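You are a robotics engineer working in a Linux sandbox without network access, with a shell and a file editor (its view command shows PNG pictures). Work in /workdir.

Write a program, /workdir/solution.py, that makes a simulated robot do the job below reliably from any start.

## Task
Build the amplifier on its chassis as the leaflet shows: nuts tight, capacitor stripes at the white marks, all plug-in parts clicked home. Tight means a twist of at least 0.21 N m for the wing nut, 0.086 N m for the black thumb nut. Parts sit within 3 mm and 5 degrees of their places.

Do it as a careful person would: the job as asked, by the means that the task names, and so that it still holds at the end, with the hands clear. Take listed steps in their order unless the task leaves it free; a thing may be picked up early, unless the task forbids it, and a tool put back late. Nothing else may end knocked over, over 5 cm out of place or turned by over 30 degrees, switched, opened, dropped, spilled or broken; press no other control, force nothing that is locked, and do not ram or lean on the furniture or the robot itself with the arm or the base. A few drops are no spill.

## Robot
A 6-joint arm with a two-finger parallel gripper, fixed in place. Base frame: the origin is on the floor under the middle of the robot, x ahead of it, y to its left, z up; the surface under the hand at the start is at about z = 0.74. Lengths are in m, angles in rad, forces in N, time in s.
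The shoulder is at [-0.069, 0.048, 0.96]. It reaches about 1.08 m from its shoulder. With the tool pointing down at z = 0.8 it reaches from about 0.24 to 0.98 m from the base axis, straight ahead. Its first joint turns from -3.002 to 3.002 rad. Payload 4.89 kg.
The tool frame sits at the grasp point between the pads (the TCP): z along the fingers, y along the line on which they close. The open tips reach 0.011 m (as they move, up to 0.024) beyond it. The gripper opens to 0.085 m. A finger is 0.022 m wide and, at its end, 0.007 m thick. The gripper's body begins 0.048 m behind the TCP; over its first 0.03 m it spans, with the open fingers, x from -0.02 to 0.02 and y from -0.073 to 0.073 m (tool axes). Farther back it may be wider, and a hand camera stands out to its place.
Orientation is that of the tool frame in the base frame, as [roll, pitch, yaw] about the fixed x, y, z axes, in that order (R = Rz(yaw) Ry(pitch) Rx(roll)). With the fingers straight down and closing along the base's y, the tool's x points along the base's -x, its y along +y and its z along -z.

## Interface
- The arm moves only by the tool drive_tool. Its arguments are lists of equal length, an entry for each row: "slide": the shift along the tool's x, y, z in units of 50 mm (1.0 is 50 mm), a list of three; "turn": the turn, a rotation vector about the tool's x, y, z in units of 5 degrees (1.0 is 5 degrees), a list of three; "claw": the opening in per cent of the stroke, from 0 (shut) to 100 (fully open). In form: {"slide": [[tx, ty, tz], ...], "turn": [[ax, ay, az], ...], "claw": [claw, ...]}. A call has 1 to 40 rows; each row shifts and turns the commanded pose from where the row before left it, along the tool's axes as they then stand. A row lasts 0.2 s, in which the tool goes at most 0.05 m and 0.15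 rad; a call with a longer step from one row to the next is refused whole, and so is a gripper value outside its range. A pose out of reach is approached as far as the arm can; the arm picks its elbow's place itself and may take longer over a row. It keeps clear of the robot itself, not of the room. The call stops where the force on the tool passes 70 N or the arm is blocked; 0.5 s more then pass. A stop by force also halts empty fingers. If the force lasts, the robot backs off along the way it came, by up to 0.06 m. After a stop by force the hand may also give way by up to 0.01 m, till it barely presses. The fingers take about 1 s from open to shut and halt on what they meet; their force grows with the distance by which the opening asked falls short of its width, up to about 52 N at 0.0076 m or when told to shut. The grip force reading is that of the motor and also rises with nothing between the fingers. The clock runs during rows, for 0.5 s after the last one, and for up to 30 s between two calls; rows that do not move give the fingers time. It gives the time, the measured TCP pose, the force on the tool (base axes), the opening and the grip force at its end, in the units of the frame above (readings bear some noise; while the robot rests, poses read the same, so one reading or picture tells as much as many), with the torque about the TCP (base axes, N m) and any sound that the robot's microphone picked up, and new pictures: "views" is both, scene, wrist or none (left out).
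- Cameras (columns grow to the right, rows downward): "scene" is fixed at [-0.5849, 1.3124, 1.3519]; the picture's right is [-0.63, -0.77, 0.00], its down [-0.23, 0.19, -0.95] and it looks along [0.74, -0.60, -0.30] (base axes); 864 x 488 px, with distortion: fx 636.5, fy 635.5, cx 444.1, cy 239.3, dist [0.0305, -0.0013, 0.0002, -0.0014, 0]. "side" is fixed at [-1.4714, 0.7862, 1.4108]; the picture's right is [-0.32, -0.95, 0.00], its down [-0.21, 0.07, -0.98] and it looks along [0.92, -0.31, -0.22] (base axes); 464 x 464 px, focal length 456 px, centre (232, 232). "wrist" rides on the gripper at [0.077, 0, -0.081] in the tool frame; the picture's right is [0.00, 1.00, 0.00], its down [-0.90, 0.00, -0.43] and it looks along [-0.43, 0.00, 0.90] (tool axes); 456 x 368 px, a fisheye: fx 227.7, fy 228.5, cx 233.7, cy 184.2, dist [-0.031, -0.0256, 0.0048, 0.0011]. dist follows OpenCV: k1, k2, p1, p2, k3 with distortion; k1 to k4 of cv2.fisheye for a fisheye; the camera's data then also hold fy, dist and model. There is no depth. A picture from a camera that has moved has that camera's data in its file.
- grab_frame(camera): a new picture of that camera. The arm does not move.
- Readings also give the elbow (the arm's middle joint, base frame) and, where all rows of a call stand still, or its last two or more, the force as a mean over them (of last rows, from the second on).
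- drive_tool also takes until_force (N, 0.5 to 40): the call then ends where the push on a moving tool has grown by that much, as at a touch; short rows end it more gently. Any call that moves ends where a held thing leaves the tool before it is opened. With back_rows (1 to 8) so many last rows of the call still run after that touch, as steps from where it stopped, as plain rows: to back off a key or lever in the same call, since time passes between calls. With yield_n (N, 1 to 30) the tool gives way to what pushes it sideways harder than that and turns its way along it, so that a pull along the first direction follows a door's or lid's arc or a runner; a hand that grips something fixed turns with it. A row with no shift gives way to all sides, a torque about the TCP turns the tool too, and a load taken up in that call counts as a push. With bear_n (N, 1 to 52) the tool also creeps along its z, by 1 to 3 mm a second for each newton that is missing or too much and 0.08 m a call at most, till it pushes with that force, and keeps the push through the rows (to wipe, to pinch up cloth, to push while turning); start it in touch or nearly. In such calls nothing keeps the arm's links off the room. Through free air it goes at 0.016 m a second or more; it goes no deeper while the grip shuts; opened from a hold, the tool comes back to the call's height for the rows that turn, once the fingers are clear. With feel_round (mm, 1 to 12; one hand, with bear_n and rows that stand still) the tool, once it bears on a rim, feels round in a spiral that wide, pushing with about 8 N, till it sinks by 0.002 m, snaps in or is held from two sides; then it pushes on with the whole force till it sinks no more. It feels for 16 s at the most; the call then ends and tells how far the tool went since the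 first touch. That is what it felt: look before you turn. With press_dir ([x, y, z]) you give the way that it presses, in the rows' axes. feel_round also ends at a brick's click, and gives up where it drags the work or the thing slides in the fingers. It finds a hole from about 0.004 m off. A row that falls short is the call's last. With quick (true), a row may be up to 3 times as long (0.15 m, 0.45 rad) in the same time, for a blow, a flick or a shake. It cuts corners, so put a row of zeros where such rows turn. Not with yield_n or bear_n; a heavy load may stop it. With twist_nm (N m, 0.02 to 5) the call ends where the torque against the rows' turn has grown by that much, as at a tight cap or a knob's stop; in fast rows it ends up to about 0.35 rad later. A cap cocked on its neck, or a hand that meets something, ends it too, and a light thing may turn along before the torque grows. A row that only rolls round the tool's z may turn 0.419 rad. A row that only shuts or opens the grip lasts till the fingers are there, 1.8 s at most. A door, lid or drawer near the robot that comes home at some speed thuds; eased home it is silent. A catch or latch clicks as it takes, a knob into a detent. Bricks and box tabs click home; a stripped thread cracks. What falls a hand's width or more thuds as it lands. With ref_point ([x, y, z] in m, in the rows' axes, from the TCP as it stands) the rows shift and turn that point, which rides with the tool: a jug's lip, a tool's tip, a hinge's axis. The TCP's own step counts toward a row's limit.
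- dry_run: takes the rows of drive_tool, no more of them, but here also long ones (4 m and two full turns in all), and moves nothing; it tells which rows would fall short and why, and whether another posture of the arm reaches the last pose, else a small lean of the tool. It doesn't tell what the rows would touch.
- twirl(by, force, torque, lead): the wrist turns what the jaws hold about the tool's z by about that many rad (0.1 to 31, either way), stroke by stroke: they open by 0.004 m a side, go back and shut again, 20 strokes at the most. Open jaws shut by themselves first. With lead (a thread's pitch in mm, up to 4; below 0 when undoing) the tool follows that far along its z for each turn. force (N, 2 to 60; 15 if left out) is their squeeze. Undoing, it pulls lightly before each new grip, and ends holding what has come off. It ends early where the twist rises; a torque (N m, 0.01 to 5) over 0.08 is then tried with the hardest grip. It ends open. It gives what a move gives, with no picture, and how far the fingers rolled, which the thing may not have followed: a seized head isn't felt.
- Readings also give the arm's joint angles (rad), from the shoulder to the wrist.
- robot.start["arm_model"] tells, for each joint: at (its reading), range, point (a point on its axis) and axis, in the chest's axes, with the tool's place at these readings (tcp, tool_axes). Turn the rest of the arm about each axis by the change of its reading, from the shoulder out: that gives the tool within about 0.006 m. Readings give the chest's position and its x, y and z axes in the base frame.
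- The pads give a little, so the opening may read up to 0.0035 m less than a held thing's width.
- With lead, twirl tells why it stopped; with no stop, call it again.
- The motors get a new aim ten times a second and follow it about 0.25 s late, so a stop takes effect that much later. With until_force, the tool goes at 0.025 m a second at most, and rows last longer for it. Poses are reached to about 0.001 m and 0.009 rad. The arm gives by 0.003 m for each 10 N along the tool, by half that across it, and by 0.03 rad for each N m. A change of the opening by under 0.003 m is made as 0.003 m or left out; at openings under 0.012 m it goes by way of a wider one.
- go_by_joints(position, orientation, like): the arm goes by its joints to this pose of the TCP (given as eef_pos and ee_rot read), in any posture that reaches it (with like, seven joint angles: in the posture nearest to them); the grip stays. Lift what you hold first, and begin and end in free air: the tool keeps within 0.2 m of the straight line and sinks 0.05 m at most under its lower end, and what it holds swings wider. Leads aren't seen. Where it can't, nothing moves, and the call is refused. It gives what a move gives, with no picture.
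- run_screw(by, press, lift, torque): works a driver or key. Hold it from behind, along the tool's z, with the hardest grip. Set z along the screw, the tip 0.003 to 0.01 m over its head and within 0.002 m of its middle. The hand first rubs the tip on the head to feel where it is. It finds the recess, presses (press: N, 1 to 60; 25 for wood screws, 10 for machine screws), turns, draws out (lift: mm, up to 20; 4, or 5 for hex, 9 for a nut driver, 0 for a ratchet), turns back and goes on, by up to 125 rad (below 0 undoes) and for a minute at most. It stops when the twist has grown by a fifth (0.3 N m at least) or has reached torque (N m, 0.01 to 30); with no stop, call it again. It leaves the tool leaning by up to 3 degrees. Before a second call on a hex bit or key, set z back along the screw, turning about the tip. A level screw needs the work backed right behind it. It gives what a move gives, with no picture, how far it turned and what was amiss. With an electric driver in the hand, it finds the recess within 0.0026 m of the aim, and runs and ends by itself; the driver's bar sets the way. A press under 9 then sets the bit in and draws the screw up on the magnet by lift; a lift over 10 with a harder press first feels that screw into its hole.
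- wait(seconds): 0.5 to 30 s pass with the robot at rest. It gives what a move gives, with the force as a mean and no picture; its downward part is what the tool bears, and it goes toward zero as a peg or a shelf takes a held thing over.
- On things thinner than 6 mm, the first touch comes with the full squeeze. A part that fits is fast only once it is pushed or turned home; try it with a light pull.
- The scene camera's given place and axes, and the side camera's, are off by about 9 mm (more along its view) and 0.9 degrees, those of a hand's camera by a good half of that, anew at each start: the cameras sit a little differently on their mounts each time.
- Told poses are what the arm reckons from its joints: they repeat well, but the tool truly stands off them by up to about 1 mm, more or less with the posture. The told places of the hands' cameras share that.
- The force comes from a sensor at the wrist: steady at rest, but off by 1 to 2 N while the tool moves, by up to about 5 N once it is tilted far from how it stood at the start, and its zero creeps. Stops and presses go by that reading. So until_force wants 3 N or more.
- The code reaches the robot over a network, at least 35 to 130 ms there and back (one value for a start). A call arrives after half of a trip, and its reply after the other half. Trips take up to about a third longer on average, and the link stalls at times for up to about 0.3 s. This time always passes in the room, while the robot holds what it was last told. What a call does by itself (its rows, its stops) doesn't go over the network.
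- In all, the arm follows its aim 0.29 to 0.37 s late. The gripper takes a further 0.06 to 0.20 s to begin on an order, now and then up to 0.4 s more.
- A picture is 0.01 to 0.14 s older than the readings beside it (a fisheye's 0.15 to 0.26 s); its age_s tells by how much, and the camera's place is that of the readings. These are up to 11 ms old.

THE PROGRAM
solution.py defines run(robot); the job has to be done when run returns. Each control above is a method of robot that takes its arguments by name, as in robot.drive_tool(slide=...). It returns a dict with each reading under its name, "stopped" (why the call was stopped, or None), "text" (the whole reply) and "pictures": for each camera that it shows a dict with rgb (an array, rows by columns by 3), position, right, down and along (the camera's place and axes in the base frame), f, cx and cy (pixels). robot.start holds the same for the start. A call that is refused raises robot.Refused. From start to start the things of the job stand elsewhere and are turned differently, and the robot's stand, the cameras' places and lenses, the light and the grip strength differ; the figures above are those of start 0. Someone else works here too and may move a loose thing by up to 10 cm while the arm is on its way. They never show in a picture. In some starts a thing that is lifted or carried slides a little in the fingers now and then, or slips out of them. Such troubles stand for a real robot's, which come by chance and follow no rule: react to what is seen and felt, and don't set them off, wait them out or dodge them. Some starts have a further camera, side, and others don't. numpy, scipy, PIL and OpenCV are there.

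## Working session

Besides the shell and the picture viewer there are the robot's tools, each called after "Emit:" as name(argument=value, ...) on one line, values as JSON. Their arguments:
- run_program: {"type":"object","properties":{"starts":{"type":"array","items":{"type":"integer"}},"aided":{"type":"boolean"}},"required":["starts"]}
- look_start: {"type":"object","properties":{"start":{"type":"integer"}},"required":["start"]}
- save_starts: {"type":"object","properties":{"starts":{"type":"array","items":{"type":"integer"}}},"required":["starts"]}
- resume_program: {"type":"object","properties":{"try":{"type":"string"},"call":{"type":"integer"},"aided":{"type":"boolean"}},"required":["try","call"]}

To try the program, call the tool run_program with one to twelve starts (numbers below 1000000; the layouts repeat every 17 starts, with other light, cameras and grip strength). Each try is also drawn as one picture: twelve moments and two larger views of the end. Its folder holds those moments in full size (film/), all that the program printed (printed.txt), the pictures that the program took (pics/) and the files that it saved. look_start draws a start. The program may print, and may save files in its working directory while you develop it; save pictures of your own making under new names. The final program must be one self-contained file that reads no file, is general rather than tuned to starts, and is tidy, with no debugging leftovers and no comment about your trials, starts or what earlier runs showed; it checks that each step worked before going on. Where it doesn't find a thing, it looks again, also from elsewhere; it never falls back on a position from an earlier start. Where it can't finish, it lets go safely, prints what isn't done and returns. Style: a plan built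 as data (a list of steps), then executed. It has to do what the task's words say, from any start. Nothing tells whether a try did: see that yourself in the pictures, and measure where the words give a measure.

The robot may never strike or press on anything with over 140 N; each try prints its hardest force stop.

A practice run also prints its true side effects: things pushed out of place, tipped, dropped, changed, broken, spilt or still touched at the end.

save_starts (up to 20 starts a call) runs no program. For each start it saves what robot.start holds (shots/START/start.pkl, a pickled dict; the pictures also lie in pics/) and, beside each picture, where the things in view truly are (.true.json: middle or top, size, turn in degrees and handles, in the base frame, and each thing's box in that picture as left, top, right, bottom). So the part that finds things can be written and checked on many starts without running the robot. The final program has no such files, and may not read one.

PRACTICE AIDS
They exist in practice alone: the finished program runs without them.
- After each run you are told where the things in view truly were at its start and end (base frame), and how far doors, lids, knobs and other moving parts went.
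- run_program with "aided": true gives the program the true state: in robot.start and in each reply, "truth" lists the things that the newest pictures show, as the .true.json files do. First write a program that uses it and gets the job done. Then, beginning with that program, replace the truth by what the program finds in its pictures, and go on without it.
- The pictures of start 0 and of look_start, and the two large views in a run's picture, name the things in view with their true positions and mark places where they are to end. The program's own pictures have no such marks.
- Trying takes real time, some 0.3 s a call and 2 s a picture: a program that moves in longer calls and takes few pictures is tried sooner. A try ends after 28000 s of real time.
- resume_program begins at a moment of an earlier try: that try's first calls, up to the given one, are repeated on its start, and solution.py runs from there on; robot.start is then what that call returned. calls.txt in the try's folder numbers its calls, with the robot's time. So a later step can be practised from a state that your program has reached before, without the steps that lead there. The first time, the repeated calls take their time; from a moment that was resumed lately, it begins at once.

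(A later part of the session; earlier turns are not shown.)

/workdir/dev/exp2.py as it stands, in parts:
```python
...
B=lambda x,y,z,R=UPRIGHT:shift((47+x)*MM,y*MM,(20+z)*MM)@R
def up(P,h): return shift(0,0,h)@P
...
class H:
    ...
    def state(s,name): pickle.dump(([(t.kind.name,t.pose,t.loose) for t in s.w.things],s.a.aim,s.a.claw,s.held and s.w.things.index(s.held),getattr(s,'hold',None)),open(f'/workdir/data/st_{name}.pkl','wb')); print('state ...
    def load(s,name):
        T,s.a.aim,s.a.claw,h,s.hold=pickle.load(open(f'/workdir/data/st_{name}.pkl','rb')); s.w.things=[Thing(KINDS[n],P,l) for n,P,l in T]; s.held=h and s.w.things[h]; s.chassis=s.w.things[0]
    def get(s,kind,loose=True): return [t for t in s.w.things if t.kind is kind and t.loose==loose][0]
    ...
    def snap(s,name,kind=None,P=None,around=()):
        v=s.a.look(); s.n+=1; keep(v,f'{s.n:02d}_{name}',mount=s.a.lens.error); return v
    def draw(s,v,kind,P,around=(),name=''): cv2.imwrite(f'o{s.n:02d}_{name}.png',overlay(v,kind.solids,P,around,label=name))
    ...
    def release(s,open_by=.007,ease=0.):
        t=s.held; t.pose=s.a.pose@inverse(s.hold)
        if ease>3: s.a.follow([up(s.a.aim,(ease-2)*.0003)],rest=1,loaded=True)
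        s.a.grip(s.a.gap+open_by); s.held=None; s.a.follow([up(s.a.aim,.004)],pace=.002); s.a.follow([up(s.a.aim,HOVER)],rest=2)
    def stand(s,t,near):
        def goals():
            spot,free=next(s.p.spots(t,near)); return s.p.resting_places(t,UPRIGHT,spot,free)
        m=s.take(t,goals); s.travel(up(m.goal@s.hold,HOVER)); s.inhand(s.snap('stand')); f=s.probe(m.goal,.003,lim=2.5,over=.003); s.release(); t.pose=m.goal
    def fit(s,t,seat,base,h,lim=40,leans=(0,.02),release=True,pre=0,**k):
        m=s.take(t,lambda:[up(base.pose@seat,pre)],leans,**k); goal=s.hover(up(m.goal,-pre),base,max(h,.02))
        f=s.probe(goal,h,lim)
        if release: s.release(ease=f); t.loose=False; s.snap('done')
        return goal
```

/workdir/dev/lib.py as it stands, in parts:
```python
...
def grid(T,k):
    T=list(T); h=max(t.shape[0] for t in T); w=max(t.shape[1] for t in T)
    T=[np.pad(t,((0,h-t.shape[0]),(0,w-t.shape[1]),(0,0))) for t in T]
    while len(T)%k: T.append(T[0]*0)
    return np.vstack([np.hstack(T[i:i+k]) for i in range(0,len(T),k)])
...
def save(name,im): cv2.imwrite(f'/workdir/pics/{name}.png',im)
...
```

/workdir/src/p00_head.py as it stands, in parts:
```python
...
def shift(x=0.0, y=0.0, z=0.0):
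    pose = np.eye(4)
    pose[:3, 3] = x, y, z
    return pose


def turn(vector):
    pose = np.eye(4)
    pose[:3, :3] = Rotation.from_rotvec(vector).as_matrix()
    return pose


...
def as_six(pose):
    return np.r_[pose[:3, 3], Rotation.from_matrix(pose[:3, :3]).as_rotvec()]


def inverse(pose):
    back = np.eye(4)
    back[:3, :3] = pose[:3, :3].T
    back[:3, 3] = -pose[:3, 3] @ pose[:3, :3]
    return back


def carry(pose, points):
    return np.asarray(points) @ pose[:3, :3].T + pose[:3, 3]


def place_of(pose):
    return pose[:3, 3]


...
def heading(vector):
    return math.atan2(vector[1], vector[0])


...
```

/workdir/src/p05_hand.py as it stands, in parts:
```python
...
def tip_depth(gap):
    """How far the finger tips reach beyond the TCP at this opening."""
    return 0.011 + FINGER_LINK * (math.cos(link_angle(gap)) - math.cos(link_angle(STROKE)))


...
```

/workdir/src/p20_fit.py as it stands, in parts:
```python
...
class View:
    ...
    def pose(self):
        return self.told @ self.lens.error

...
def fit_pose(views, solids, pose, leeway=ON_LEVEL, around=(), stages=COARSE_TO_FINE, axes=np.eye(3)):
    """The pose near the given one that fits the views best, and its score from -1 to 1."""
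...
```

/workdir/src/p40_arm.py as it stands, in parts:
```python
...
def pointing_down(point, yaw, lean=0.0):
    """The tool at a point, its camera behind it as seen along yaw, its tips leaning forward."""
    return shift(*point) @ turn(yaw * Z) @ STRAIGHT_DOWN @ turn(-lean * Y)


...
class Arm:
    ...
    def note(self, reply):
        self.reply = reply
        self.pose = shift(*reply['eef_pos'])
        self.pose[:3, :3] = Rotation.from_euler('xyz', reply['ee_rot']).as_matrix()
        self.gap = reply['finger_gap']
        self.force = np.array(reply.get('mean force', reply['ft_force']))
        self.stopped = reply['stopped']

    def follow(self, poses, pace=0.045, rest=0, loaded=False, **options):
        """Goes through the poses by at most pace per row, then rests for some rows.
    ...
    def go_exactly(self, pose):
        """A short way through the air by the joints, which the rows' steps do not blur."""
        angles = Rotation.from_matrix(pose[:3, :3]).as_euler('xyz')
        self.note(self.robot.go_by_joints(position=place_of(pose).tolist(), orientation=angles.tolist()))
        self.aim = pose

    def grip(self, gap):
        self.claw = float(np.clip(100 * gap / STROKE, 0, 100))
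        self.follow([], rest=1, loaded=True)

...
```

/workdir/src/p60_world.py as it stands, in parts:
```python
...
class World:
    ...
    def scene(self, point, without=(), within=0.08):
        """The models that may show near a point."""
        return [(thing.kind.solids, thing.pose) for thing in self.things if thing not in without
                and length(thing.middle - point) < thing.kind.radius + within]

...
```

View /workdir/start0/pics/000_scene.png

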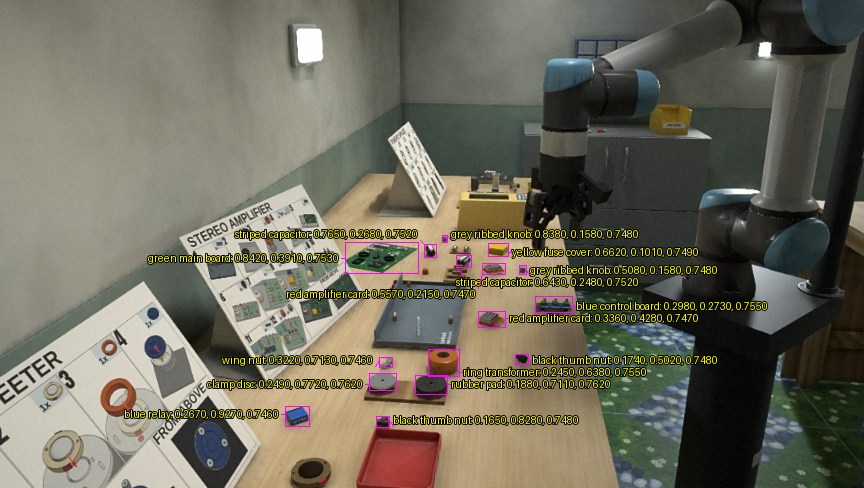

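```bash
cd /workdir && ls runs runs/012_start3 && tail -5 runs/012_start3/calls.txt && cat runs/012_start3/printed.txt && python -c "
import sys; sys.path.insert(0,'dev')
from lib import *
F=sorted(_g.glob('runs/012_start3/o*.png')) if False else sorted(__import__('glob').glob('runs/012_start3/o*.png'))
save('a',grid([cv2.resize(cv2.imread(f),(280,280)) for f in F],5))
"
```

```text
runs:
002_start3
003_start0
004_start0
005_start0
006_start0
007_start0
008_start0
008_start3
009_start1
009_start2
009_start4
009_start5
009_start6
009_start7
009_start8
009_start9
010_start1
010_start10
010_start11
010_start12
010_start13
010_start14
010_start15
010_start16
010_start2
011_start4
012_start3

runs/012_start3:
01_see.pkl
02_hover.pkl
03_held.pkl
04_over.pkl
05_done.pkl
06_see.pkl
07_hover.pkl
08_held.pkl
09_over.pkl
10_done.pkl
11_see.pkl
12_hover.pkl
13_held.pkl
14_over.pkl
15_done.pkl
16_see.pkl
17_hover.pkl
18_held.pkl
19_stand.pkl
calls.txt
film
film.png
o01_see.png
o03_held.png
o04_base.png
o04_inhand.png
o06_see.png
o08_held.png
o09_base.png
o09_inhand.png
o11_see.png
o13_held.png
o14_base.png
o14_inhand.png
o16_see.png
o18_held.png
o19_inhand.png
pics
printed.txt
solution.py
106 150.3 s drive_tool
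107 151.8 s drive_tool
108 153.5 s drive_tool
109 154.8 s drive_tool
110 156.3 s drive_tool
['stopped', 'text', 'clock', 'eef_pos', 'ee_rot', 'ft_force', 'torque', 'finger_gap', 'gripper_force', 'joint angles', 'elbow', "joints allow a turn about the tool's z of", 'chest position', 'chest axes', 'pictures']
rubber pad scores [65.2, 59.0, 58.9] hover d [0.0, -0.1, -0.0] lean 0 gap 0.0541 F [0.2, -0.1, 0.8] [0.3, -0.1, 1.2] closing moved [0.2, -0.4, 0.0]
  in hand [0.2, 0.6, 0.2] [0.1, -0.2, -0.0] 0.82
  base moved [-1.0, 0.3, 0.0] 0.57
exact took 1.1999999999999993 [0.2, 0.4, 0.1, 0.0, -5.5, -0.0]
down
  probe 1.8:-0 0.6:-0 0.2:2 0.2:3 0.1:5 
ring transformer scores [31.0, 18.6, 3.9] hover d [0.1, -0.1, -0.0] lean 0 gap 0.0559 F [0.1, -0.2, 0.2] [-0.1, -0.7, 0.8] closing moved [-1.0, -0.9, 0.0]
  in hand [0.7, 1.0, 0.5] [-0.1, 2.0, -0.0] 0.52
  base moved [0.1, -0.0, 0.0] 0.58
exact took 1.2000000000000028 [-0.4, -0.0, -0.1, 0.8, -0.5, -2.2]
clock: 69.6
eef_pos: [0.5389, 0.0673, 0.7845]
ee_rot: [3.129, 0.044, 2.874]
ft_force: [0.7, 0.1, -3.1]
torque: [0.01, 0.07, 0.01]
finger_gap: 0.0559
gripper_force: 60.0
joint angles: [-0.145, 0.363, 0.0, 2.236, 2.644, 1.564, 0.12]
elbow: [0.2099, -0.0151, 1.3568]
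joints allow a turn about the tool's
  probe 1.8:0 0.7:0 0.5:3 0.5:6 
clamp disc scores [64.0, 56.0, 29.7] hover d [-0.0, -0.1, -0.0] lean 0 gap 0.0481 F [0.6, -0.1, 0.4] [0.8, -0.4, 1.2] closing moved [0.1, -0.6, 0.0]
  in hand [0.9, 0.4, -0.1] [-0.0, -0.6, 0.0] 0.6
  base moved [0.2, 0.2, 0.0] 0.63
exact took 1.2000000000000028 [-0.0, 0.2, 0.1, -1.0, -0.1, -1.6]
down
  probe 1.6:-0 0.6:0 0.6:1 0.3:3 0.3:6 
wing nut scores [50.7, 53.1, 38.9] hover d [-0.0, -0.0, 0.0] lean 60 gap 0.032 F [2.7, 0.5, -1.5] [2.6, 0.6, -1.1] closing moved [0.5, -0.0, -0.6]
  in hand [0.3, 0.4, -0.0] [-0.2, 0.2, 0.2] 0.64
  probe 1.8:-0 0.6:0 0.0:1 -0.1:3 
state wing clock 156.3
```

View /workdir/pics/a.png

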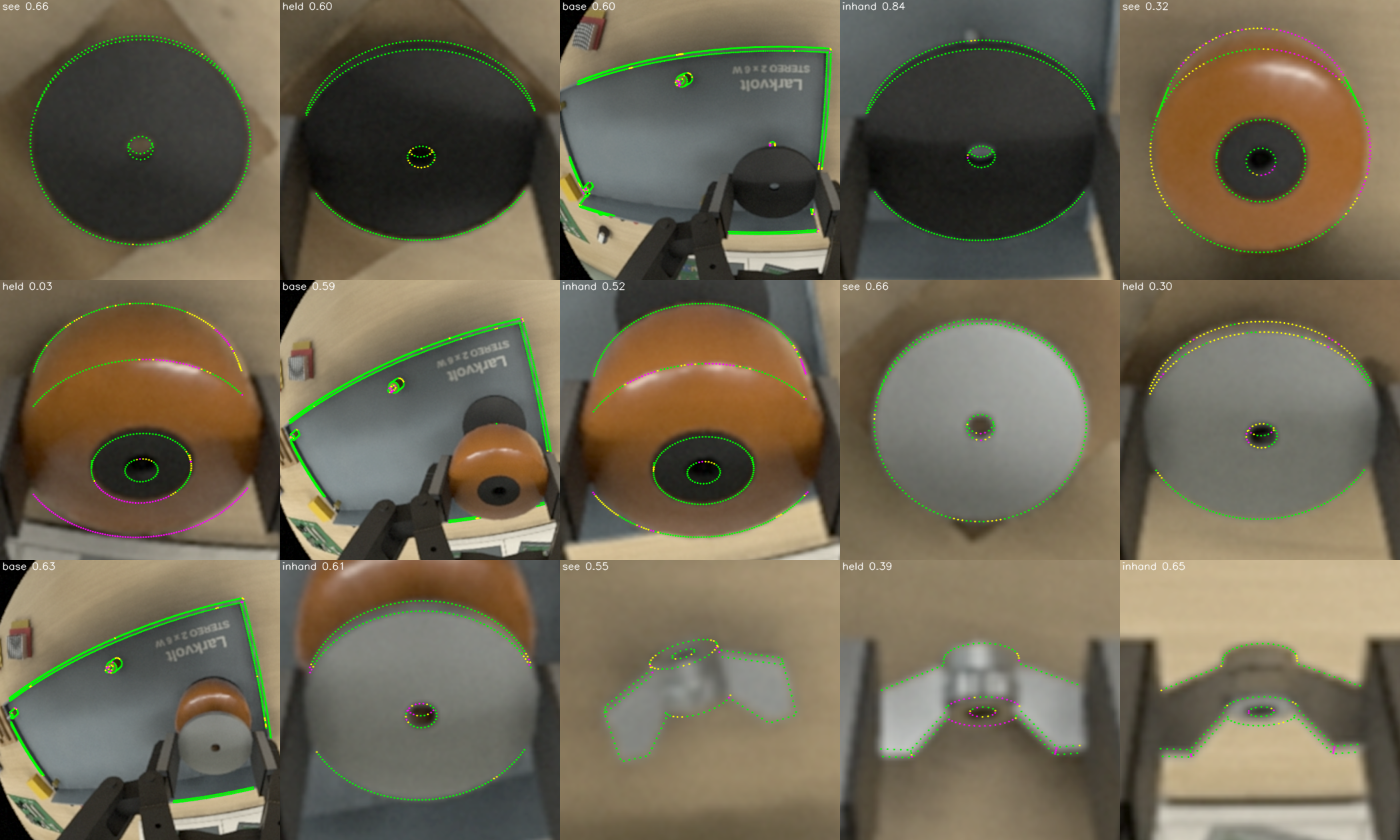

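```bash
cd /workdir && cat > solution.py <<'E'
import sys; sys.path.insert(0,'/workdir/dev')
from exp2 import *
def run(robot):
    h=H(robot,3); a=h.a; h.load('wing')
    t=h.get(WING_NUT)
    goal=h.fit(t,shift(-.118,0,.046),h.chassis,.011,lim=8,release=False)
    h.state('wingon')
    for k in range(3):
        r=robot.twirl(by=31,force=15,torque=.25,lead=.7); a.note(r); a.aim=a.pose; print(r['text']); print(list(r)); print('z',((a.pose@inverse(h.hold))[2,3]-goal[2,3])*1e3)
        h.snap('tw')
        if 'tight' in r['text'] or r['stopped']: break
E
```

```text
(no output)
```

Emit:
resume_program(try="012_start3", call=110)

```text
start 3: the program ran to its end; ended at 364 s after 32 calls; force stops 0; side effects: none; picture: runs/013_start3/film.png
truly, at the start (base frame, m): rubber pad middle [0.489, 0.307, 0.762], turned -111.0 degrees; ring transformer middle [0.647, 0.182, 0.755], turned -93.0 degrees; clamp disc middle [0.57, 0.276, 0.762], turned -111.0 degrees; green main board middle [0.736, -0.478, 0.753], turned 89.0 degrees; wing nut middle [0.484, 0.179, 0.746], turned 107.0 degrees; black thumb nut middle [0.315, 0.367, 0.748], turned -108.0 degrees; black thumb nut middle [0.392, 0.389, 0.748], turned 93.0 degrees; white ceramic fuse middle [0.346, -0.523, 0.753], turned -51.0 degrees; white ceramic fuse middle [0.371, -0.503, 0.753], turned -51.0 degrees; yellow fuse cover middle [0.616, -0.277, 0.749], turned 13.0 degrees; blue relay middle [0.356, 0.182, 0.746], turned 15.0 degrees; striped capacitor middle [0.424, -0.391, 0.752], turned 122.0 degrees; striped capacitor middle [0.717, -0.24, 0.752], turned 43.0 degrees; red amplifier card middle [0.4, -0.124, 0.747], turned -25.0 degrees; red amplifier card middle [0.384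, -0.205, 0.747], turned -110.0 degrees; blue control board middle [0.565, -0.468, 0.755], turned -77.0 degrees
truly, at the end (base frame, m): rubber pad middle [0.539, 0.068, 0.75], turned -136.0 degrees; ring transformer middle [0.54, 0.068, 0.767], turned -120.0 degrees; clamp disc middle [0.54, 0.068, 0.784], turned -135.0 degrees; green main board middle [0.736, -0.478, 0.753], turned 89.0 degrees; wing nut middle [0.539, 0.068, 0.794], turned 63.0 degrees; black thumb nut middle [0.315, 0.367, 0.748], turned -108.0 degrees; black thumb nut middle [0.392, 0.389, 0.748], turned 93.0 degrees; yellow fuse cover middle [0.616, -0.277, 0.749], turned 13.0 degrees; blue relay middle [0.356, 0.182, 0.746], turned 15.0 degrees; striped capacitor middle [0.424, -0.391, 0.752], turned 122.0 degrees; striped capacitor middle [0.717, -0.24, 0.752], turned 43.0 degrees; red amplifier card middle [0.4, -0.124, 0.747], turned -25.0 degrees; red amplifier card middle [0.384, -0.205, 0.747], turned -110.0 degrees; blue control board middle [0.565, -0.468, 0.755], turned -77.0 degrees; grey ribbed knob middle [0.532, -0.396, 0.748], turned 143.0 degrees; amplifier chassis middle [0.545, -0.05, 0.767], turned -90.0 degrees
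wing nut scores [17.9, 8.7, 9.4] hover d [-0.0, -0.1, 0.0] lean 0 gap 0.032 F [0.1, -0.7, -0.6] [0.0, -0.7, -0.4] closing moved [-0.3, 0.4, -0.0]
  in hand [0.5, 0.4, 0.0] [0.7, 0.0, 0.1] 0.44
  base moved [-0.3, -0.2, 0.0] 0.52
  probe 10.0:0 8.9:0 7.8:0 6.9:-0 6.0:-0 4.9:1(-2,-1) 4.9:3 4.9:6(-4,-2) 4.9:8(-4,-2) 
state wingon clock 192.2
clock: 261.5
eef_pos: [0.5386, 0.0682, 0.8163]
ee_rot: [3.134, -0.01, 0.354]
ft_force: [0.6, 0.0, -0.3]
mean force: [0.46, -0.02, -0.22]
torque: [0.0, 0.08, 0.02]
finger_gap: 0.0476
gripper_force: 0.1
joint angles: [-0.14, 0.29, 0.0, 2.194, 2.498, 1.573, 2.649]
elbow: [0.1818, -0.01, 1.3672]
chest position: [0.0002, -0.0001, 0.96]
chest axes: [[1.0, 0.0, 0.0], [0.0, 1.0, 0.0], [0.0, 0.0, 1.0]]
fingers rolled: 18.5
strokes: 7
['stopped', 'text', 'clock', 'eef_pos', 'ee_rot', 'ft_force', 'mean force', 'torque', 'finger_gap', 'gripper_force', 'joint angles', 'elbow', 'chest position', 'chest axes', 'fingers rolled', 'strokes', 'pictures']
z 3.9541687358477517
clock: 327.5
eef_pos: [0.5388, 0.0681, 0.8152]
ee_rot: [3.136, -0.005, 0.359]
ft_force: [0.1, 0.0, -0.5]
mean force: [0.15, 0.17, -0.51]
torque: [0.0, 0.01, 0.02]
finger_gap: 0.0476
gripper_force: 0.0
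joint angles: [-0.138, 0.295, 0.0, 2.189, 2.489, 1.574, 2.644]
elbow: [0.183, -0.0102, 1.3671]
chest position: [0.0002, -0.0001, 0.96]
chest axes: [[1.0, 0.0, 0.0], [0.0, 1.0, 0.0], [0.0, 0.0, 1.0]]
fingers rolled: 15.708
strokes: 6
['stopped', 'text', 'clock', 'eef_pos', 'ee_rot', 'ft_force', 'mean force', 'torque', 'finger_gap', 'gripper_force', 'joint angles', 'elbow', 'chest position', 'chest axes', 'fingers rolled', 'strokes', 'pictures']
z 2.8473382176590345
clock: 364.1
eef_pos: [0.5389, 0.0683, 0.8155]
ee_rot: [-3.137, 0.005, 2.695]
ft_force: [0.4, -0.7, -0.6]
mean force: [0.46, -0.55, -0.51]
torque: [0.11, 0.06, 0.02]
finger_gap: 0.0476
gripper_force: 0.0
joint angles: [-0.134, 0.295, 0.0, 2.185, 2.484, 1.578, 0.312]
elbow: [0.183, -0.0102, 1.3671]
chest position: [0.0002, -0.0001, 0.96]
chest axes: [[1.0, 0.0, 0.0], [0.0, 1.0, 0.0], [0.0, 0.0, 1.0]]
fingers rolled: 3.526
strokes: 4
stopped: the twist at the wrist rose to the torque asked for
['stopped', 'text', 'clock', 'eef_pos', 'ee_rot', 'ft_force', 'mean force', 'torque', 'finger_gap', 'gripper_force', 'joint angles', 'elbow', 'chest position', 'chest axes', 'fingers rolled', 'strokes', 'pictures']
z 3.1362991262950946
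```

```bash
cd /workdir && tail -12 runs/013_start3/calls.txt && cat > solution.py <<'E'
import sys; sys.path.insert(0,'/workdir/dev')
from exp2 import *
def run(robot):
    h=H(robot,3); a=h.a; h.load('wingon'); a.aim=a.pose; a.claw=100*a.gap/STROKE
    t=h.held; v=h.snap('a'); best=[]
    for k in range(12):
        P=h.chassis.pose@shift(-.118,0,.046)@turn(k*15*DEG*Z); best.append(fit_pose([v],t.kind.solids,P,(.001,.001,.001,1e-6,1e-6,.3),h.w.scene(place_of(P),[t])))
    P,s=max(best,key=lambda b:b[1]); h.draw(v,t.kind,P,name='w'); print(s,as_six(inverse(h.chassis.pose)@P),as_six(inverse(a.pose@inverse(h.hold))@P))
    a.grip(0); a.follow([],rest=3,loaded=True); print(a.gap,a.reply['torque'])
    for k in range(60):
        a.follow([a.aim@turn(.02*Z)],rest=3,loaded=True); print(k,a.reply['ee_rot'][2],a.reply['torque'],a.gap,[ (q,a.reply[q]) for q in a.reply if q not in ('stopped', 'text', 'clock', 'eef_pos', 'ee_rot', 'ft_force', 'mean force', 'torque', 'finger_gap', 'gripper_force', 'joint angles', 'elbow', 'chest position', 'chest axes','pictures',"joints allow a turn about the tool's z of")] or '')
E
```

```text
131 184.7 s drive_tool
132 186.2 s drive_tool
133 187.7 s drive_tool
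134 189.2 s drive_tool
135 190.7 s drive_tool
136 192.2 s drive_tool
137 261.5 s twirl
138 261.5 s grab_frame
139 327.5 s twirl
140 327.6 s grab_frame
141 364.1 s twirl
142 364.2 s grab_frame
```

Emit:
resume_program(try="013_start3", call=142)

```text
start 3: the program ran to its end; ended at 461 s after 63 calls; force stops 0; side effects: amp wing is still touched; picture: runs/014_start3/film.png
truly, at the start (base frame, m): rubber pad middle [0.489, 0.307, 0.762], turned -111.0 degrees; ring transformer middle [0.647, 0.182, 0.755], turned -93.0 degrees; clamp disc middle [0.57, 0.276, 0.762], turned -111.0 degrees; green main board middle [0.736, -0.478, 0.753], turned 89.0 degrees; wing nut middle [0.484, 0.179, 0.746], turned 107.0 degrees; black thumb nut middle [0.315, 0.367, 0.748], turned -108.0 degrees; black thumb nut middle [0.392, 0.389, 0.748], turned 93.0 degrees; white ceramic fuse middle [0.346, -0.523, 0.753], turned -51.0 degrees; white ceramic fuse middle [0.371, -0.503, 0.753], turned -51.0 degrees; yellow fuse cover middle [0.616, -0.277, 0.749], turned 13.0 degrees; blue relay middle [0.356, 0.182, 0.746], turned 15.0 degrees; striped capacitor middle [0.424, -0.391, 0.752], turned 122.0 degrees; striped capacitor middle [0.717, -0.24, 0.752], turned 43.0 degrees; red amplifier card middle [0.4, -0.124, 0.747], turned -25.0 degrees; red amplifier card middle [0.384, -0.205, 0.747], turned -110.0 degrees; blue control board middle [0.565, -0.468, 0.755], turned -77.0 degrees
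truly, at the end (base frame, m): rubber pad middle [0.539, 0.068, 0.75], turned -136.0 degrees; ring transformer middle [0.539, 0.068, 0.767], turned -120.0 degrees; clamp disc middle [0.54, 0.068, 0.784], turned -136.0 degrees; green main board middle [0.736, -0.478, 0.753], turned 89.0 degrees; wing nut middle [0.539, 0.068, 0.794], turned 68.0 degrees; black thumb nut middle [0.315, 0.367, 0.748], turned -108.0 degrees; black thumb nut middle [0.392, 0.389, 0.748], turned 93.0 degrees; yellow fuse cover middle [0.616, -0.277, 0.749], turned 13.0 degrees; blue relay middle [0.356, 0.182, 0.746], turned 15.0 degrees; striped capacitor middle [0.424, -0.391, 0.752], turned 122.0 degrees; striped capacitor middle [0.717, -0.24, 0.752], turned 43.0 degrees; red amplifier card middle [0.4, -0.124, 0.747], turned -25.0 degrees; red amplifier card middle [0.384, -0.205, 0.747], turned -110.0 degrees; blue control board middle [0.565, -0.468, 0.755], turned -77.0 degrees; grey ribbed knob middle [0.532, -0.396, 0.748], turned 143.0 degrees; amplifier chassis middle [0.545, -0.05, 0.767], turned -90.0 degrees
0.47728113797729993 [-0.1184  0.0004  0.0461  0.     -0.      1.5576] [ 0.0003 -0.0013 -0.0033 -0.0045 -0.0133 -1.1461]
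0.032 [0.2, -0.12, 0.15]
0 2.681 [0.47, -0.09, 0.04] 0.032 
1 2.656 [0.32, -0.11, 0.21] 0.032 
2 2.643 [-0.26, 0.16, 0.3] 0.032 
3 2.62 [-0.18, 0.15, 0.12] 0.032 
4 2.604 [-0.34, 0.13, 0.25] 0.032 
5 2.581 [-0.26, 0.18, 0.19] 0.032 
6 2.56 [-0.05, 0.21, 0.09] 0.032 
7 2.54 [-0.29, 0.29, 0.19] 0.032 
8 2.522 [0.14, -0.09, 0.36] 0.032 
9 2.501 [-0.34, 0.34, 0.17] 0.032 
10 2.48 [0.28, -0.14, 0.15] 0.032 
11 2.463 [0.1, -0.1, 0.33] 0.032 
12 2.444 [-0.12, 0.25, 0.16] 0.032 
13 2.422 [0.22, -0.23, 0.32] 0.032 
14 2.401 [0.02, -0.17, 0.4] 0.032 
15 2.381 [-0.24, 0.15, 0.41] 0.032 
16 2.361 [0.13, -0.08, 0.28] 0.032 
17 2.342 [-0.21, 0.3, 0.31] 0.032 
18 2.32 [0.26, -0.01, 0.21] 0.032 
19 2.306 [0.01, 0.16, 0.33] 0.032 
20 2.285 [-0.02, 0.26, 0.18] 0.032 
21 2.26 [0.08, -0.04, 0.24] 0.032 
22 2.238 [-0.22, 0.34, 0.11] 0.032 
23 2.215 [0.26, -0.05, -0.01] 0.032 
24 2.199 [0.12, -0.13, 0.15] 0.0317 
25 2.18 [0.06, 0.04, 0.15] 0.0317 
26 2.157 [-0.03, 0.15, 0.1] 0.0317 
27 2.138 [-0.03, 0.13, 0.09] 0.0317 
28 2.114 [0.0, 0.26, -0.04] 0.0312 
29 2.091 [-0.04, 0.3, -0.22] 0.0312 
30 2.07 [-0.04, 0.15, -0.04] 0.0307 
31 2.053 [0.09, -0.04, -0.1] 0.0307 
32 2.024 [-0.11, 0.19, -0.23] 0.0304 
33 2.005 [0.15, -0.12, -0.22] 0.0299 
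34 1.986 [-0.14, 0.17, -0.34] 0.0299 
35 1.965 [0.07, -0.01, -0.31] 0.0296 
36 1.944 [-0.13, 0.17, -0.38] 0.0291 
37 1.937 [0.15, -0.06, 0.06] 0.0117 
38 1.915 [0.01, -0.05, 0.16] 0.0117 
39 1.901 [-0.01, -0.06, 0.12] 0.0117 
40 1.876 [0.07, 0.15, 0.15] 0.0117 
41 1.859 [0.01, 0.16, 0.16] 0.0117 
42 1.836 [0.0, 0.05, 0.16] 0.0117 
43 1.82 [-0.04, -0.08, 0.21] 0.0117 
44 1.796 [0.06, 0.01, 0.16] 0.0117 
45 1.778 [-0.04, 0.04, 0.16] 0.0117 
46 1.757 [0.07, 0.14, 0.17] 0.0117 
47 1.735 [0.07, 0.08, 0.17] 0.0117 
48 1.72 [0.01, 0.02, 0.19] 0.0117 
49 1.696 [-0.02, 0.08, 0.19] 0.0117 
50 1.676 [-0.01, 0.02, 0.2] 0.0117 
51 1.66 [0.11, 0.11, 0.2] 0.0117 
52 1.637 [-0.02, 0.01, 0.24] 0.0117 
53 1.621 [0.11, -0.03, 0.2] 0.0117 
54 1.6 [-0.02, 0.12, 0.27] 0.0117 
55 1.58 [0.06, 0.11, 0.24] 0.0117 
56 1.557 [-0.07, 0.04, 0.23] 0.0117 
57 1.537 [-0.09, 0.01, 0.29] 0.0117 
58 1.517 [-0.12, -0.03, 0.2] 0.0117 
59 1.496 [0.04, 0.1, 0.21] 0.0117
```

```bash
cd /workdir && cat >> dev/exp2.py <<'E'
def extra(r): return [(q,r[q]) for q in r if r[q] is not None and q not in ('text', 'clock', 'eef_pos', 'ee_rot', 'ft_force', 'mean force', 'torque', 'finger_gap', 'gripper_force', 'joint angles', 'elbow', 'chest position', 'chest axes','pictures',"joints allow a turn about the tool's z of",'truth')] or ''
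E
cat > solution.py <<'E'
import sys; sys.path.insert(0,'/workdir/dev')
from exp2 import *
def run(robot):
    h=H(robot,3); a=h.a; h.load('wingon'); a.aim=a.pose; a.claw=100*a.gap/STROKE
    seat=h.chassis.pose@shift(-.118,0,.046)
    yaw=heading(-a.pose[:3,0])
    T=pointing_down(place_of(seat)+[0,0,.010+tip_depth(.0035)],yaw+math.pi/2)
    a.follow([up(a.aim,.02)]); a.follow([up(T,.02)]); a.grip(.016); a.go_exactly(T); a.grip(0); a.follow([],rest=3,loaded=True); print(a.gap,a.reply['torque'],a.force)
    for k in range(70):
        a.follow([a.aim@turn(.027*Z)],rest=3,loaded=True); print(k,a.reply['ee_rot'][2],a.reply['torque'],a.gap,extra(a.reply))
E
```

```text
(no output)
```

Emit:
resume_program(try="013_start3", call=142)

```text
start 3: the program ran to its end; ended at 481 s after 76 calls; force stops 0; side effects: amp wing is still touched; picture: runs/015_start3/film.png
truly, at the start (base frame, m): rubber pad middle [0.489, 0.307, 0.762], turned -111.0 degrees; ring transformer middle [0.647, 0.182, 0.755], turned -93.0 degrees; clamp disc middle [0.57, 0.276, 0.762], turned -111.0 degrees; green main board middle [0.736, -0.478, 0.753], turned 89.0 degrees; wing nut middle [0.484, 0.179, 0.746], turned 107.0 degrees; black thumb nut middle [0.315, 0.367, 0.748], turned -108.0 degrees; black thumb nut middle [0.392, 0.389, 0.748], turned 93.0 degrees; white ceramic fuse middle [0.346, -0.523, 0.753], turned -51.0 degrees; white ceramic fuse middle [0.371, -0.503, 0.753], turned -51.0 degrees; yellow fuse cover middle [0.616, -0.277, 0.749], turned 13.0 degrees; blue relay middle [0.356, 0.182, 0.746], turned 15.0 degrees; striped capacitor middle [0.424, -0.391, 0.752], turned 122.0 degrees; striped capacitor middle [0.717, -0.24, 0.752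], turned 43.0 degrees; red amplifier card middle [0.4, -0.124, 0.747], turned -25.0 degrees; red amplifier card middle [0.384, -0.205, 0.747], turned -110.0 degrees; blue control board middle [0.565, -0.468, 0.755], turned -77.0 degrees
truly, at the end (base frame, m): rubber pad middle [0.539, 0.068, 0.75], turned -136.0 degrees; ring transformer middle [0.54, 0.068, 0.767], turned -121.0 degrees; clamp disc middle [0.54, 0.068, 0.784], turned -136.0 degrees; green main board middle [0.736, -0.478, 0.753], turned 89.0 degrees; wing nut middle [0.539, 0.068, 0.794], turned -40.0 degrees; black thumb nut middle [0.315, 0.367, 0.748], turned -108.0 degrees; black thumb nut middle [0.392, 0.389, 0.748], turned 93.0 degrees; white ceramic fuse middle [0.346, -0.523, 0.753], turned -51.0 degrees; white ceramic fuse middle [0.371, -0.503, 0.753], turned -51.0 degrees; yellow fuse cover middle [0.616, -0.277, 0.749], turned 13.0 degrees; blue relay middle [0.356, 0.182, 0.746], turned 15.0 degrees; striped capacitor middle [0.424, -0.391, 0.752], turned 122.0 degrees; striped capacitor middle [0.717, -0.24, 0.752], turned 43.0 degrees; red amplifier card middle [0.4, -0.124, 0.747], turned -25.0 degrees; red amplifier card middle [0.384, -0.205, 0.747], turned -110.0 degrees; blue control board middle [0.565, -0.468, 0.755], turned -77.0 degrees
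.15, -0.04, 0.37] 0.0031 
3 -2.115 [-0.13, 0.1, 0.3] 0.0031 
4 -2.142 [0.27, -0.07, 0.41] 0.0031 
5 -2.168 [-0.18, 0.26, 0.35] 0.0031 
6 -2.192 [0.16, 0.07, 0.32] 0.0031 
7 -2.222 [0.25, 0.01, 0.4] 0.0031 
8 -2.246 [-0.04, 0.23, 0.34] 0.0031 
9 -2.278 [-0.22, 0.23, 0.49] 0.0031 
10 -2.302 [0.15, 0.1, 0.4] 0.0031 
11 -2.332 [-0.24, 0.21, 0.46] 0.0031 
12 -2.354 [-0.11, 0.15, 0.43] 0.0031 
13 -2.381 [0.31, -0.01, 0.49] 0.0031 
14 -2.412 [-0.18, 0.25, 0.46] 0.0031 
15 -2.435 [0.18, -0.12, 0.5] 0.0031 
16 -2.464 [-0.12, 0.13, 0.55] 0.0031 
17 -2.485 [-0.18, 0.26, 0.51] 0.0031 
18 -2.515 [-0.15, 0.24, 0.54] 0.0031 
19 -2.539 [0.11, -0.14, 0.58] 0.0031 
20 -2.571 [0.14, -0.08, 0.54] 0.0031 
21 -2.597 [0.06, -0.08, 0.62] 0.0031 
22 -2.625 [-0.13, 0.21, 0.6] 0.0031 
23 -2.65 [0.18, -0.13, 0.63] 0.0031 
24 -2.677 [0.07, 0.03, 0.58] 0.0031 
25 -2.704 [-0.15, 0.3, 0.59] 0.0031 
26 -2.726 [-0.14, 0.07, 0.63] 0.0031 
27 -2.752 [-0.08, -0.07, 0.65] 0.0031 
28 -2.78 [0.06, -0.17, 0.68] 0.0031 
29 -2.807 [-0.02, 0.1, 0.65] 0.0031 
30 -2.833 [0.03, -0.13, 0.7] 0.0031 
31 -2.861 [-0.1, 0.22, 0.76] 0.0031 
32 -2.887 [-0.04, 0.27, 0.69] 0.0031 
33 -2.913 [-0.05, 0.22, 0.71] 0.0031 
34 -2.941 [0.04, 0.13, 0.71] 0.0031 
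35 -2.965 [0.04, -0.16, 0.75] 0.0031 
36 -2.999 [-0.06, 0.33, 0.76] 0.0031 
37 -3.021 [-0.01, 0.16, 0.77] 0.0031 
38 -3.047 [-0.05, 0.3, 0.8] 0.0031 
39 -3.074 [-0.01, 0.03, 0.8] 0.0031 
40 -3.103 [0.03, -0.18, 0.8] 0.0031 
41 -3.129 [-0.04, 0.32, 0.86] 0.0036 
42 3.131 [-0.02, 0.33, 0.83] 0.0036 
43 3.1 [0.01, -0.06, 0.86] 0.0036 
44 3.079 [-0.01, 0.34, 0.83] 0.0036 
45 3.049 [0.01, 0.41, 0.87] 0.0036 
46 3.021 [-0.04, 0.11, 0.87] 0.0036 
47 2.994 [-0.1, 0.11, 0.91] 0.0036 
48 2.971 [-0.02, 0.29, 0.9] 0.0036 
49 2.942 [0.06, 0.16, 0.95] 0.0036 
50 2.916 [0.04, 0.22, 0.96] 0.0036 
51 2.89 [0.09, 0.13, 0.96] 0.0036 
52 2.864 [0.03, 0.32, 0.97] 0.0036 
53 2.838 [0.1, 0.34, 1.05] 0.0036 
54 2.81 [0.06, 0.1, 1.04] 0.0036 
55 2.784 [0.01, 0.09, 1.09] 0.0036 
56 2.756 [-0.12, -0.3, 1.01] 0.0036 
57 2.728 [-0.11, -0.22, 1.09] 0.0036 
58 2.706 [-0.03, -0.02, 1.05] 0.0036 
59 2.675 [0.06, 0.21, 1.11] 0.0036 
60 2.649 [-0.04, 0.09, 1.1] 0.0036 
61 2.622 [-0.17, -0.18, 1.16] 0.0036 
62 2.594 [-0.03, 0.02, 1.14] 0.0036 
63 2.565 [-0.13, -0.27, 1.14] 0.0036 
64 2.541 [-0.02, -0.13, 1.13] 0.0036 
65 2.511 [0.11, 0.19, 1.14] 0.0036 
66 2.489 [0.02, 0.04, 1.14] 0.0036 
67 2.457 [0.08, 0.07, 1.14] 0.0039 
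68 2.435 [-0.14, -0.19, 1.13] 0.0036 
69 2.405 [0.15, 0.29, 1.17] 0.0039
```

View /workdir/runs/014_start3/o01_w.png

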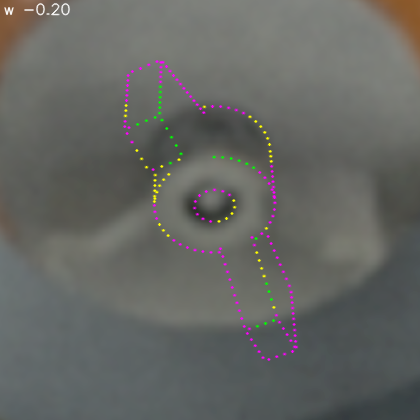

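```bash
cd /workdir && head -8 runs/015_start3/printed.txt && cat > solution.py <<'E'
import sys; sys.path.insert(0,'/workdir/dev')
from exp2 import *
def run(robot):
    h=H(robot,3); a=h.a; h.load('wingon'); a.aim=a.pose; a.claw=100*a.gap/STROKE
    t=h.held; h.held=None; t.loose=False; t.pose=h.chassis.pose@shift(-.118,0,.046)
    a.follow([up(a.aim,.06)],rest=2)
    t=h.get(BOARD); t.pose=h.fit(t,B(0,0,0),h.chassis,.012,lim=10,leans=(0,LEAN_LIMIT)); h.state('board')
    for n in range(2):
        t=h.get(THUMB_NUT); h.stand(t,t.middle); t.loose=False
    for t in h.w.things:
        if t.kind is THUMB_NUT: t.loose=True
    h.state('nuts')
E
```

```text
0.0031 [-0.29, 0.06, -0.13] [0.86 0.15 0.63]
0 -2.037 [0.2, -0.08, 0.28] 0.0031 
1 -2.063 [-0.05, 0.05, 0.25] 0.0031 
2 -2.089 [0.15, -0.04, 0.37] 0.0031 
3 -2.115 [-0.13, 0.1, 0.3] 0.0031 
4 -2.142 [0.27, -0.07, 0.41] 0.0031 
5 -2.168 [-0.18, 0.26, 0.35] 0.0031 
6 -2.192 [0.16, 0.07, 0.32] 0.0031 
```

Emit:
resume_program(try="013_start3", call=142)

```text
start 3: the program ran to its end; ended at 514 s after 86 calls; force stops 0; side effects: none; picture: runs/016_start3/film.png
truly, at the start (base frame, m): rubber pad middle [0.489, 0.307, 0.762], turned -111.0 degrees; ring transformer middle [0.647, 0.182, 0.755], turned -93.0 degrees; clamp disc middle [0.57, 0.276, 0.762], turned -111.0 degrees; green main board middle [0.736, -0.478, 0.753], turned 89.0 degrees; wing nut middle [0.484, 0.179, 0.746], turned 107.0 degrees; black thumb nut middle [0.315, 0.367, 0.748], turned -108.0 degrees; black thumb nut middle [0.392, 0.389, 0.748], turned 93.0 degrees; white ceramic fuse middle [0.346, -0.523, 0.753], turned -51.0 degrees; white ceramic fuse middle [0.371, -0.503, 0.753], turned -51.0 degrees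; yellow fuse cover middle [0.616, -0.277, 0.749], turned 13.0 degrees; blue relay middle [0.356, 0.182, 0.746], turned 15.0 degrees; striped capacitor middle [0.424, -0.391, 0.752], turned 122.0 degrees; striped capacitor middle [0.717, -0.24, 0.752], turned 43.0 degrees; red amplifier card middle [0.4, -0.124, 0.747], turned -25.0 degrees; red amplifier card middle [0.384, -0.205, 0.747], turned -110.0 degrees; blue control board middle [0.565, -0.468, 0.755], turned -77.0 degrees
truly, at the end (base frame, m): rubber pad middle [0.539, 0.068, 0.75], turned -136.0 degrees; ring transformer middle [0.54, 0.068, 0.767], turned -120.0 degrees; clamp disc middle [0.54, 0.068, 0.784], turned -135.0 degrees; green main board middle [0.539, -0.097, 0.773], turned -90.0 degrees; black thumb nut middle [0.313, 0.386, 0.75], turned -137.0 degrees; black thumb nut middle [0.393, 0.371, 0.75], turned -154.0 degrees; yellow fuse cover middle [0.616, -0.277, 0.749], turned 13.0 degrees; blue relay middle [0.356, 0.182, 0.746], turned 15.0 degrees; striped capacitor middle [0.424, -0.391, 0.752], turned 122.0 degrees; striped capacitor middle [0.717, -0.24, 0.752], turned 43.0 degrees; red amplifier card middle [0.4, -0.124, 0.747], turned -25.0 degrees; red amplifier card middle [0.384, -0.205, 0.747], turned -110.0 degrees; blue control board middle [0.565, -0.468, 0.755], turned -77.0 degrees; grey ribbed knob middle [0.532, -0.396, 0.748], turned 143.0 degrees; orange ribbed knob middle [0.251, -0.234, 0.748], turned 175.0 degrees; scrap tray middle [0.504, 0.47, 0.751], turned -90.0 degrees
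main board scores [55.3, 42.5, 38.2] hover d [-0.1, -0.1, -0.0] lean 0 gap 0.02 F [1.0, -0.0, 0.1] [0.5, -0.2, 0.7] closing moved [-1.2, 0.1, -0.4]
  in hand [0.2, -0.2, 0.0] [0.2, 0.2, 0.0] 0.53
  base moved [0.8, -0.5, -0.0] 0.52
  probe 10.7:0 10.2:0 8.8:0 8.4:0 7.0:0 6.5:0 5.0:-0 4.2:-0 3.0:-0 2.6:-0 1.0:0 0.8:1 0.5:4 0.4:7 0.5:9 0.5:12(-2,2) 
state board clock 429.3
thumb nut scores [16.2, 14.5, 15.4] hover d [-0.2, -0.1, 0.0] lean 60 gap 0.0156 F [0.3, -1.7, -0.8] [0.2, -1.9, -0.7] closing moved [0.0, -0.5, 0.4]
  in hand [0.5, 0.0, 0.3] [0.0, 0.2, 0.0] 0.05
  probe 1.8:0 1.2:0 0.1:0 0.1:3 
thumb nut scores [29.9, 12.3, 23.5] hover d [-0.1, -0.0, -0.0] lean 60 gap 0.0156 F [2.6, 3.1, -1.1] [2.6, 3.1, -1.1] closing moved [0.0, -0.4, 0.4]
  in hand [0.9, 0.1, 0.1] [-0.0, -0.4, -0.0] 0.01
  probe 2.3:0 1.3:0 0.0:0 -0.0:3 
state nuts clock 513.4
```

```bash
cd /workdir && cat > dev/ov.py <<'E'
from lib import *
import glob
r=sys.argv[1]; F=sorted(glob.glob(f'/workdir/runs/{r}*/o*.png'))
if len(sys.argv)>2: F=[f for f in F if any(k in os.path.basename(f) for k in sys.argv[2:])]
save('a',grid([cv2.resize(cv2.imread(f),(280,280),interpolation=cv2.INTER_AREA) for f in F[:20]],5)); print([os.path.basename(f) for f in F[:20]])
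E
python dev/ov.py 016; cat > solution.py <<'E'
import sys; sys.path.insert(0,'/workdir/dev')
from exp2 import *
def run(robot):
    h=H(robot,3); a=h.a; h.load('nuts'); bd=h.get(BOARD,False)
    for x,y in ((96,-61),(-96,61)):
        t=h.get(THUMB_NUT)
        goal=h.fit(t,shift(x*MM,y*MM,.002),bd,.009,lim=8,release=False,pre=.004)
        print('tip z in nut',carry(h.hold,[0,0,tip_depth(.016)])*1e3,'q6',a.reply['joint angles'][-1])
        if x<0: h.state('nut2'); break
        for k in range(3):
            r=robot.twirl(by=31,force=15,torque=.13,lead=.7); a.note(r); a.aim=a.pose; print(extra(r),a.gap,'z',((a.pose@inverse(h.hold))[2,3]-goal[2,3])*1e3)
            if r['stopped']: break
        a.claw=100*a.gap/STROKE; a.grip(0); a.follow([],rest=3,loaded=True); print(a.gap,a.reply['torque'],a.force); L=[]
        for k in range(25):
            a.follow([a.aim@turn(.027*Z)],rest=3,loaded=True); L.append((a.reply['torque'][2],extra(a.reply)))
        print(L)
        h.release(); t.loose=False; t.pose=goal; h.snap('n')
E
```

```text
['o01_see.png', 'o03_held.png', 'o04_base.png', 'o04_inhand.png', 'o06_see.png', 'o08_held.png', 'o09_inhand.png', 'o10_see.png', 'o12_held.png', 'o13_inhand.png']
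```

View /workdir/pics/a.png

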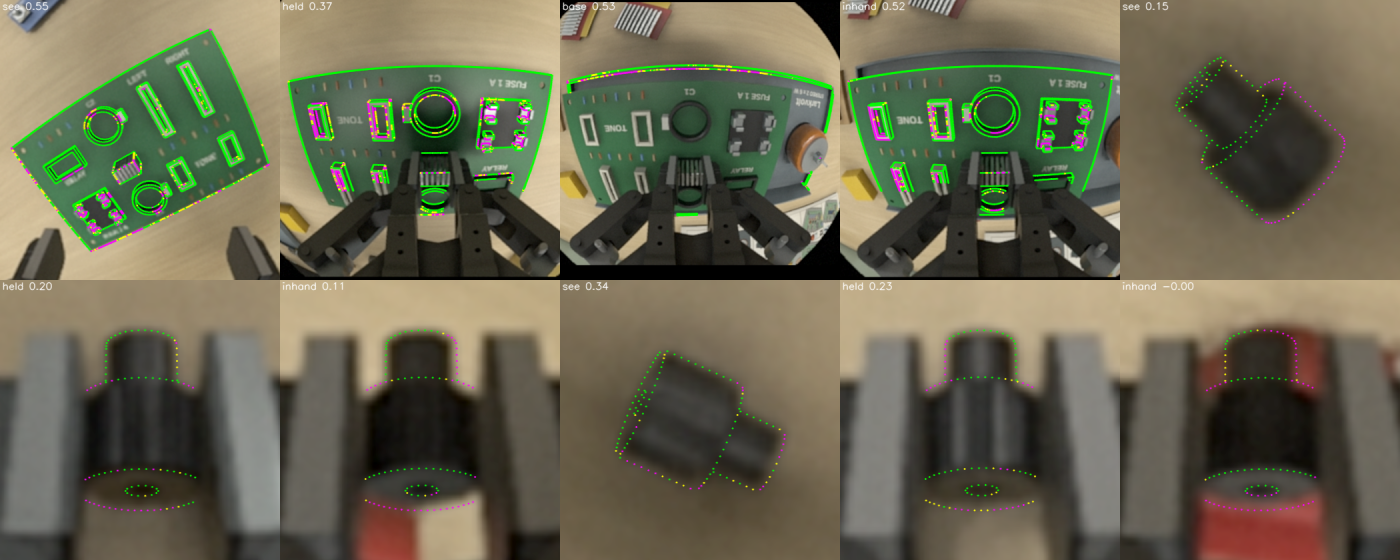

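Emit:
resume_program(try="016_start3", call=228)

```text
start 3: the program ran to its end; ended at 803 s after 82 calls; force stops 0; side effects: amp nut2 is still touched; picture: runs/017_start3/film.png
truly, at the start (base frame, m): rubber pad middle [0.489, 0.307, 0.762], turned -111.0 degrees; ring transformer middle [0.647, 0.182, 0.755], turned -93.0 degrees; clamp disc middle [0.57, 0.276, 0.762], turned -111.0 degrees; green main board middle [0.736, -0.478, 0.753], turned 89.0 degrees; wing nut middle [0.484, 0.179, 0.746], turned 107.0 degrees; black thumb nut middle [0.315, 0.367, 0.748], turned -108.0 degrees; black thumb nut middle [0.392, 0.389, 0.748], turned 93.0 degrees; white ceramic fuse middle [0.346, -0.523, 0.753], turned -51.0 degrees; white ceramic fuse middle [0.371, -0.503, 0.753], turned -51.0 degrees; yellow fuse cover middle [0.616, -0.277, 0.749], turned 13.0 degrees; blue relay middle [0.356, 0.182, 0.746], turned 15.0 degrees; striped capacitor middle [0.424, -0.391, 0.752], turned 122.0 degrees; striped capacitor middle [0.717, -0.24, 0.752], turned 43.0 degrees; red amplifier card middle [0.4, -0.124, 0.747], turned -25.0 degrees; red amplifier card middle [0.384, -0.205, 0.747], turned -110.0 degrees; blue control board middle [0.565, -0.468, 0.755], turned -77.0 degrees
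truly, at the end (base frame, m): rubber pad middle [0.539, 0.068, 0.75], turned -136.0 degrees; ring transformer middle [0.54, 0.067, 0.767], turned -120.0 degrees; clamp disc middle [0.54, 0.068, 0.784], turned -135.0 degrees; green main board middle [0.54, -0.097, 0.773], turned -90.0 degrees; wing nut middle [0.539, 0.068, 0.794], turned 64.0 degrees; black thumb nut middle [0.479, -0.193, 0.772], turned 62.0 degrees; black thumb nut middle [0.603, -0.002, 0.779], turned 175.0 degrees; yellow fuse cover middle [0.616, -0.277, 0.749], turned 13.0 degrees; blue relay middle [0.356, 0.182, 0.746], turned 15.0 degrees; striped capacitor middle [0.717, -0.24, 0.752], turned 43.0 degrees; red amplifier card middle [0.4, -0.124, 0.747], turned -25.0 degrees; red amplifier card middle [0.384, -0.205, 0.747], turned -110.0 degrees; amplifier chassis middle [0.545, -0.05, 0.767], turned -90.0 degrees; stereo amplifier leaflet middle [0.802, 0.114, 0.873], turned -91.0 degrees; disc rest middle [0.53, 0.292, 0.75], turned -111.0 degrees; card rest middle [0.489, -0.292, 0.752], turned -90.0 degrees
thumb nut scores [6.4, -7.3, 7.1] hover d [-0.6, -0.2, -0.0] lean 0 gap 0.0156 F [0.2, -0.6, 0.1] [0.3, -0.5, 0.3] closing moved [-0.9, 0.1, -0.0]
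  in hand [-0.5, 0.2, 0.1] [-0.1, 0.6, 0.0] 0.34
  base moved [1.0, -0.2, 0.0] 0.55
  probe 7.8:-0 6.8:-0 5.1:-1 5.1:-0 5.0:3 5.0:6 5.0:8 
tip z in nut [ 0.5096 -0.2068  3.7802] q6 0.059
[('fingers rolled', 18.326), ('strokes', 7)] 0.0221 z 4.180087052038983
[('fingers rolled', 15.708), ('strokes', 6)] 0.0224 z 3.677658429327879
[('stopped', 'the twist at the wrist rose to the torque asked for'), ('fingers rolled', 3.526), ('strokes', 4)] 0.0224 z 3.579888722818114
0.0143 [0.0, -0.05, -0.09] [ 0.59 -0.47  0.18]
[(0.02, ''), (0.12, ''), (0.1, ''), (0.11, ''), (0.08, ''), (0.15, ''), (0.15, ''), (0.18, ''), (0.16, ''), (0.1, ''), (0.22, ''), (0.2, ''), (0.16, ''), (0.3, ''), (0.14, ''), (0.23, ''), (0.21, ''), (0.21, ''), (0.23, ''), (0.26, ''), (0.22, ''), (0.27, ''), (0.26, ''), (0.3, ''), (0.36, '')]
thumb nut scores [11.8, 1.1, 17.7] hover d [-0.7, -0.1, -0.0] lean 0 gap 0.0156 F [0.3, -0.3, -0.3] [0.3, -0.3, -0.2] closing moved [-0.8, -0.5, -0.0]
  in hand [1.4, 0.0, 0.1] [0.0, 1.0, 0.0] 0.48
  base moved [-1.0, 0.7, 0.0] 0.49
  probe 8.2:-0 7.4:0 7.4:3 7.4:5 7.4:8 7.4:10 
tip z in nut [2.1096 0.0879 3.612 ] q6 -0.253
state nut2 clock 803.1
```

```bash
cd /workdir && python dev/ov.py 017
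```

```text
['o01_see.png', 'o03_held.png', 'o04_base.png', 'o04_inhand.png', 'o06_see.png', 'o08_held.png', 'o09_base.png', 'o09_inhand.png']
```

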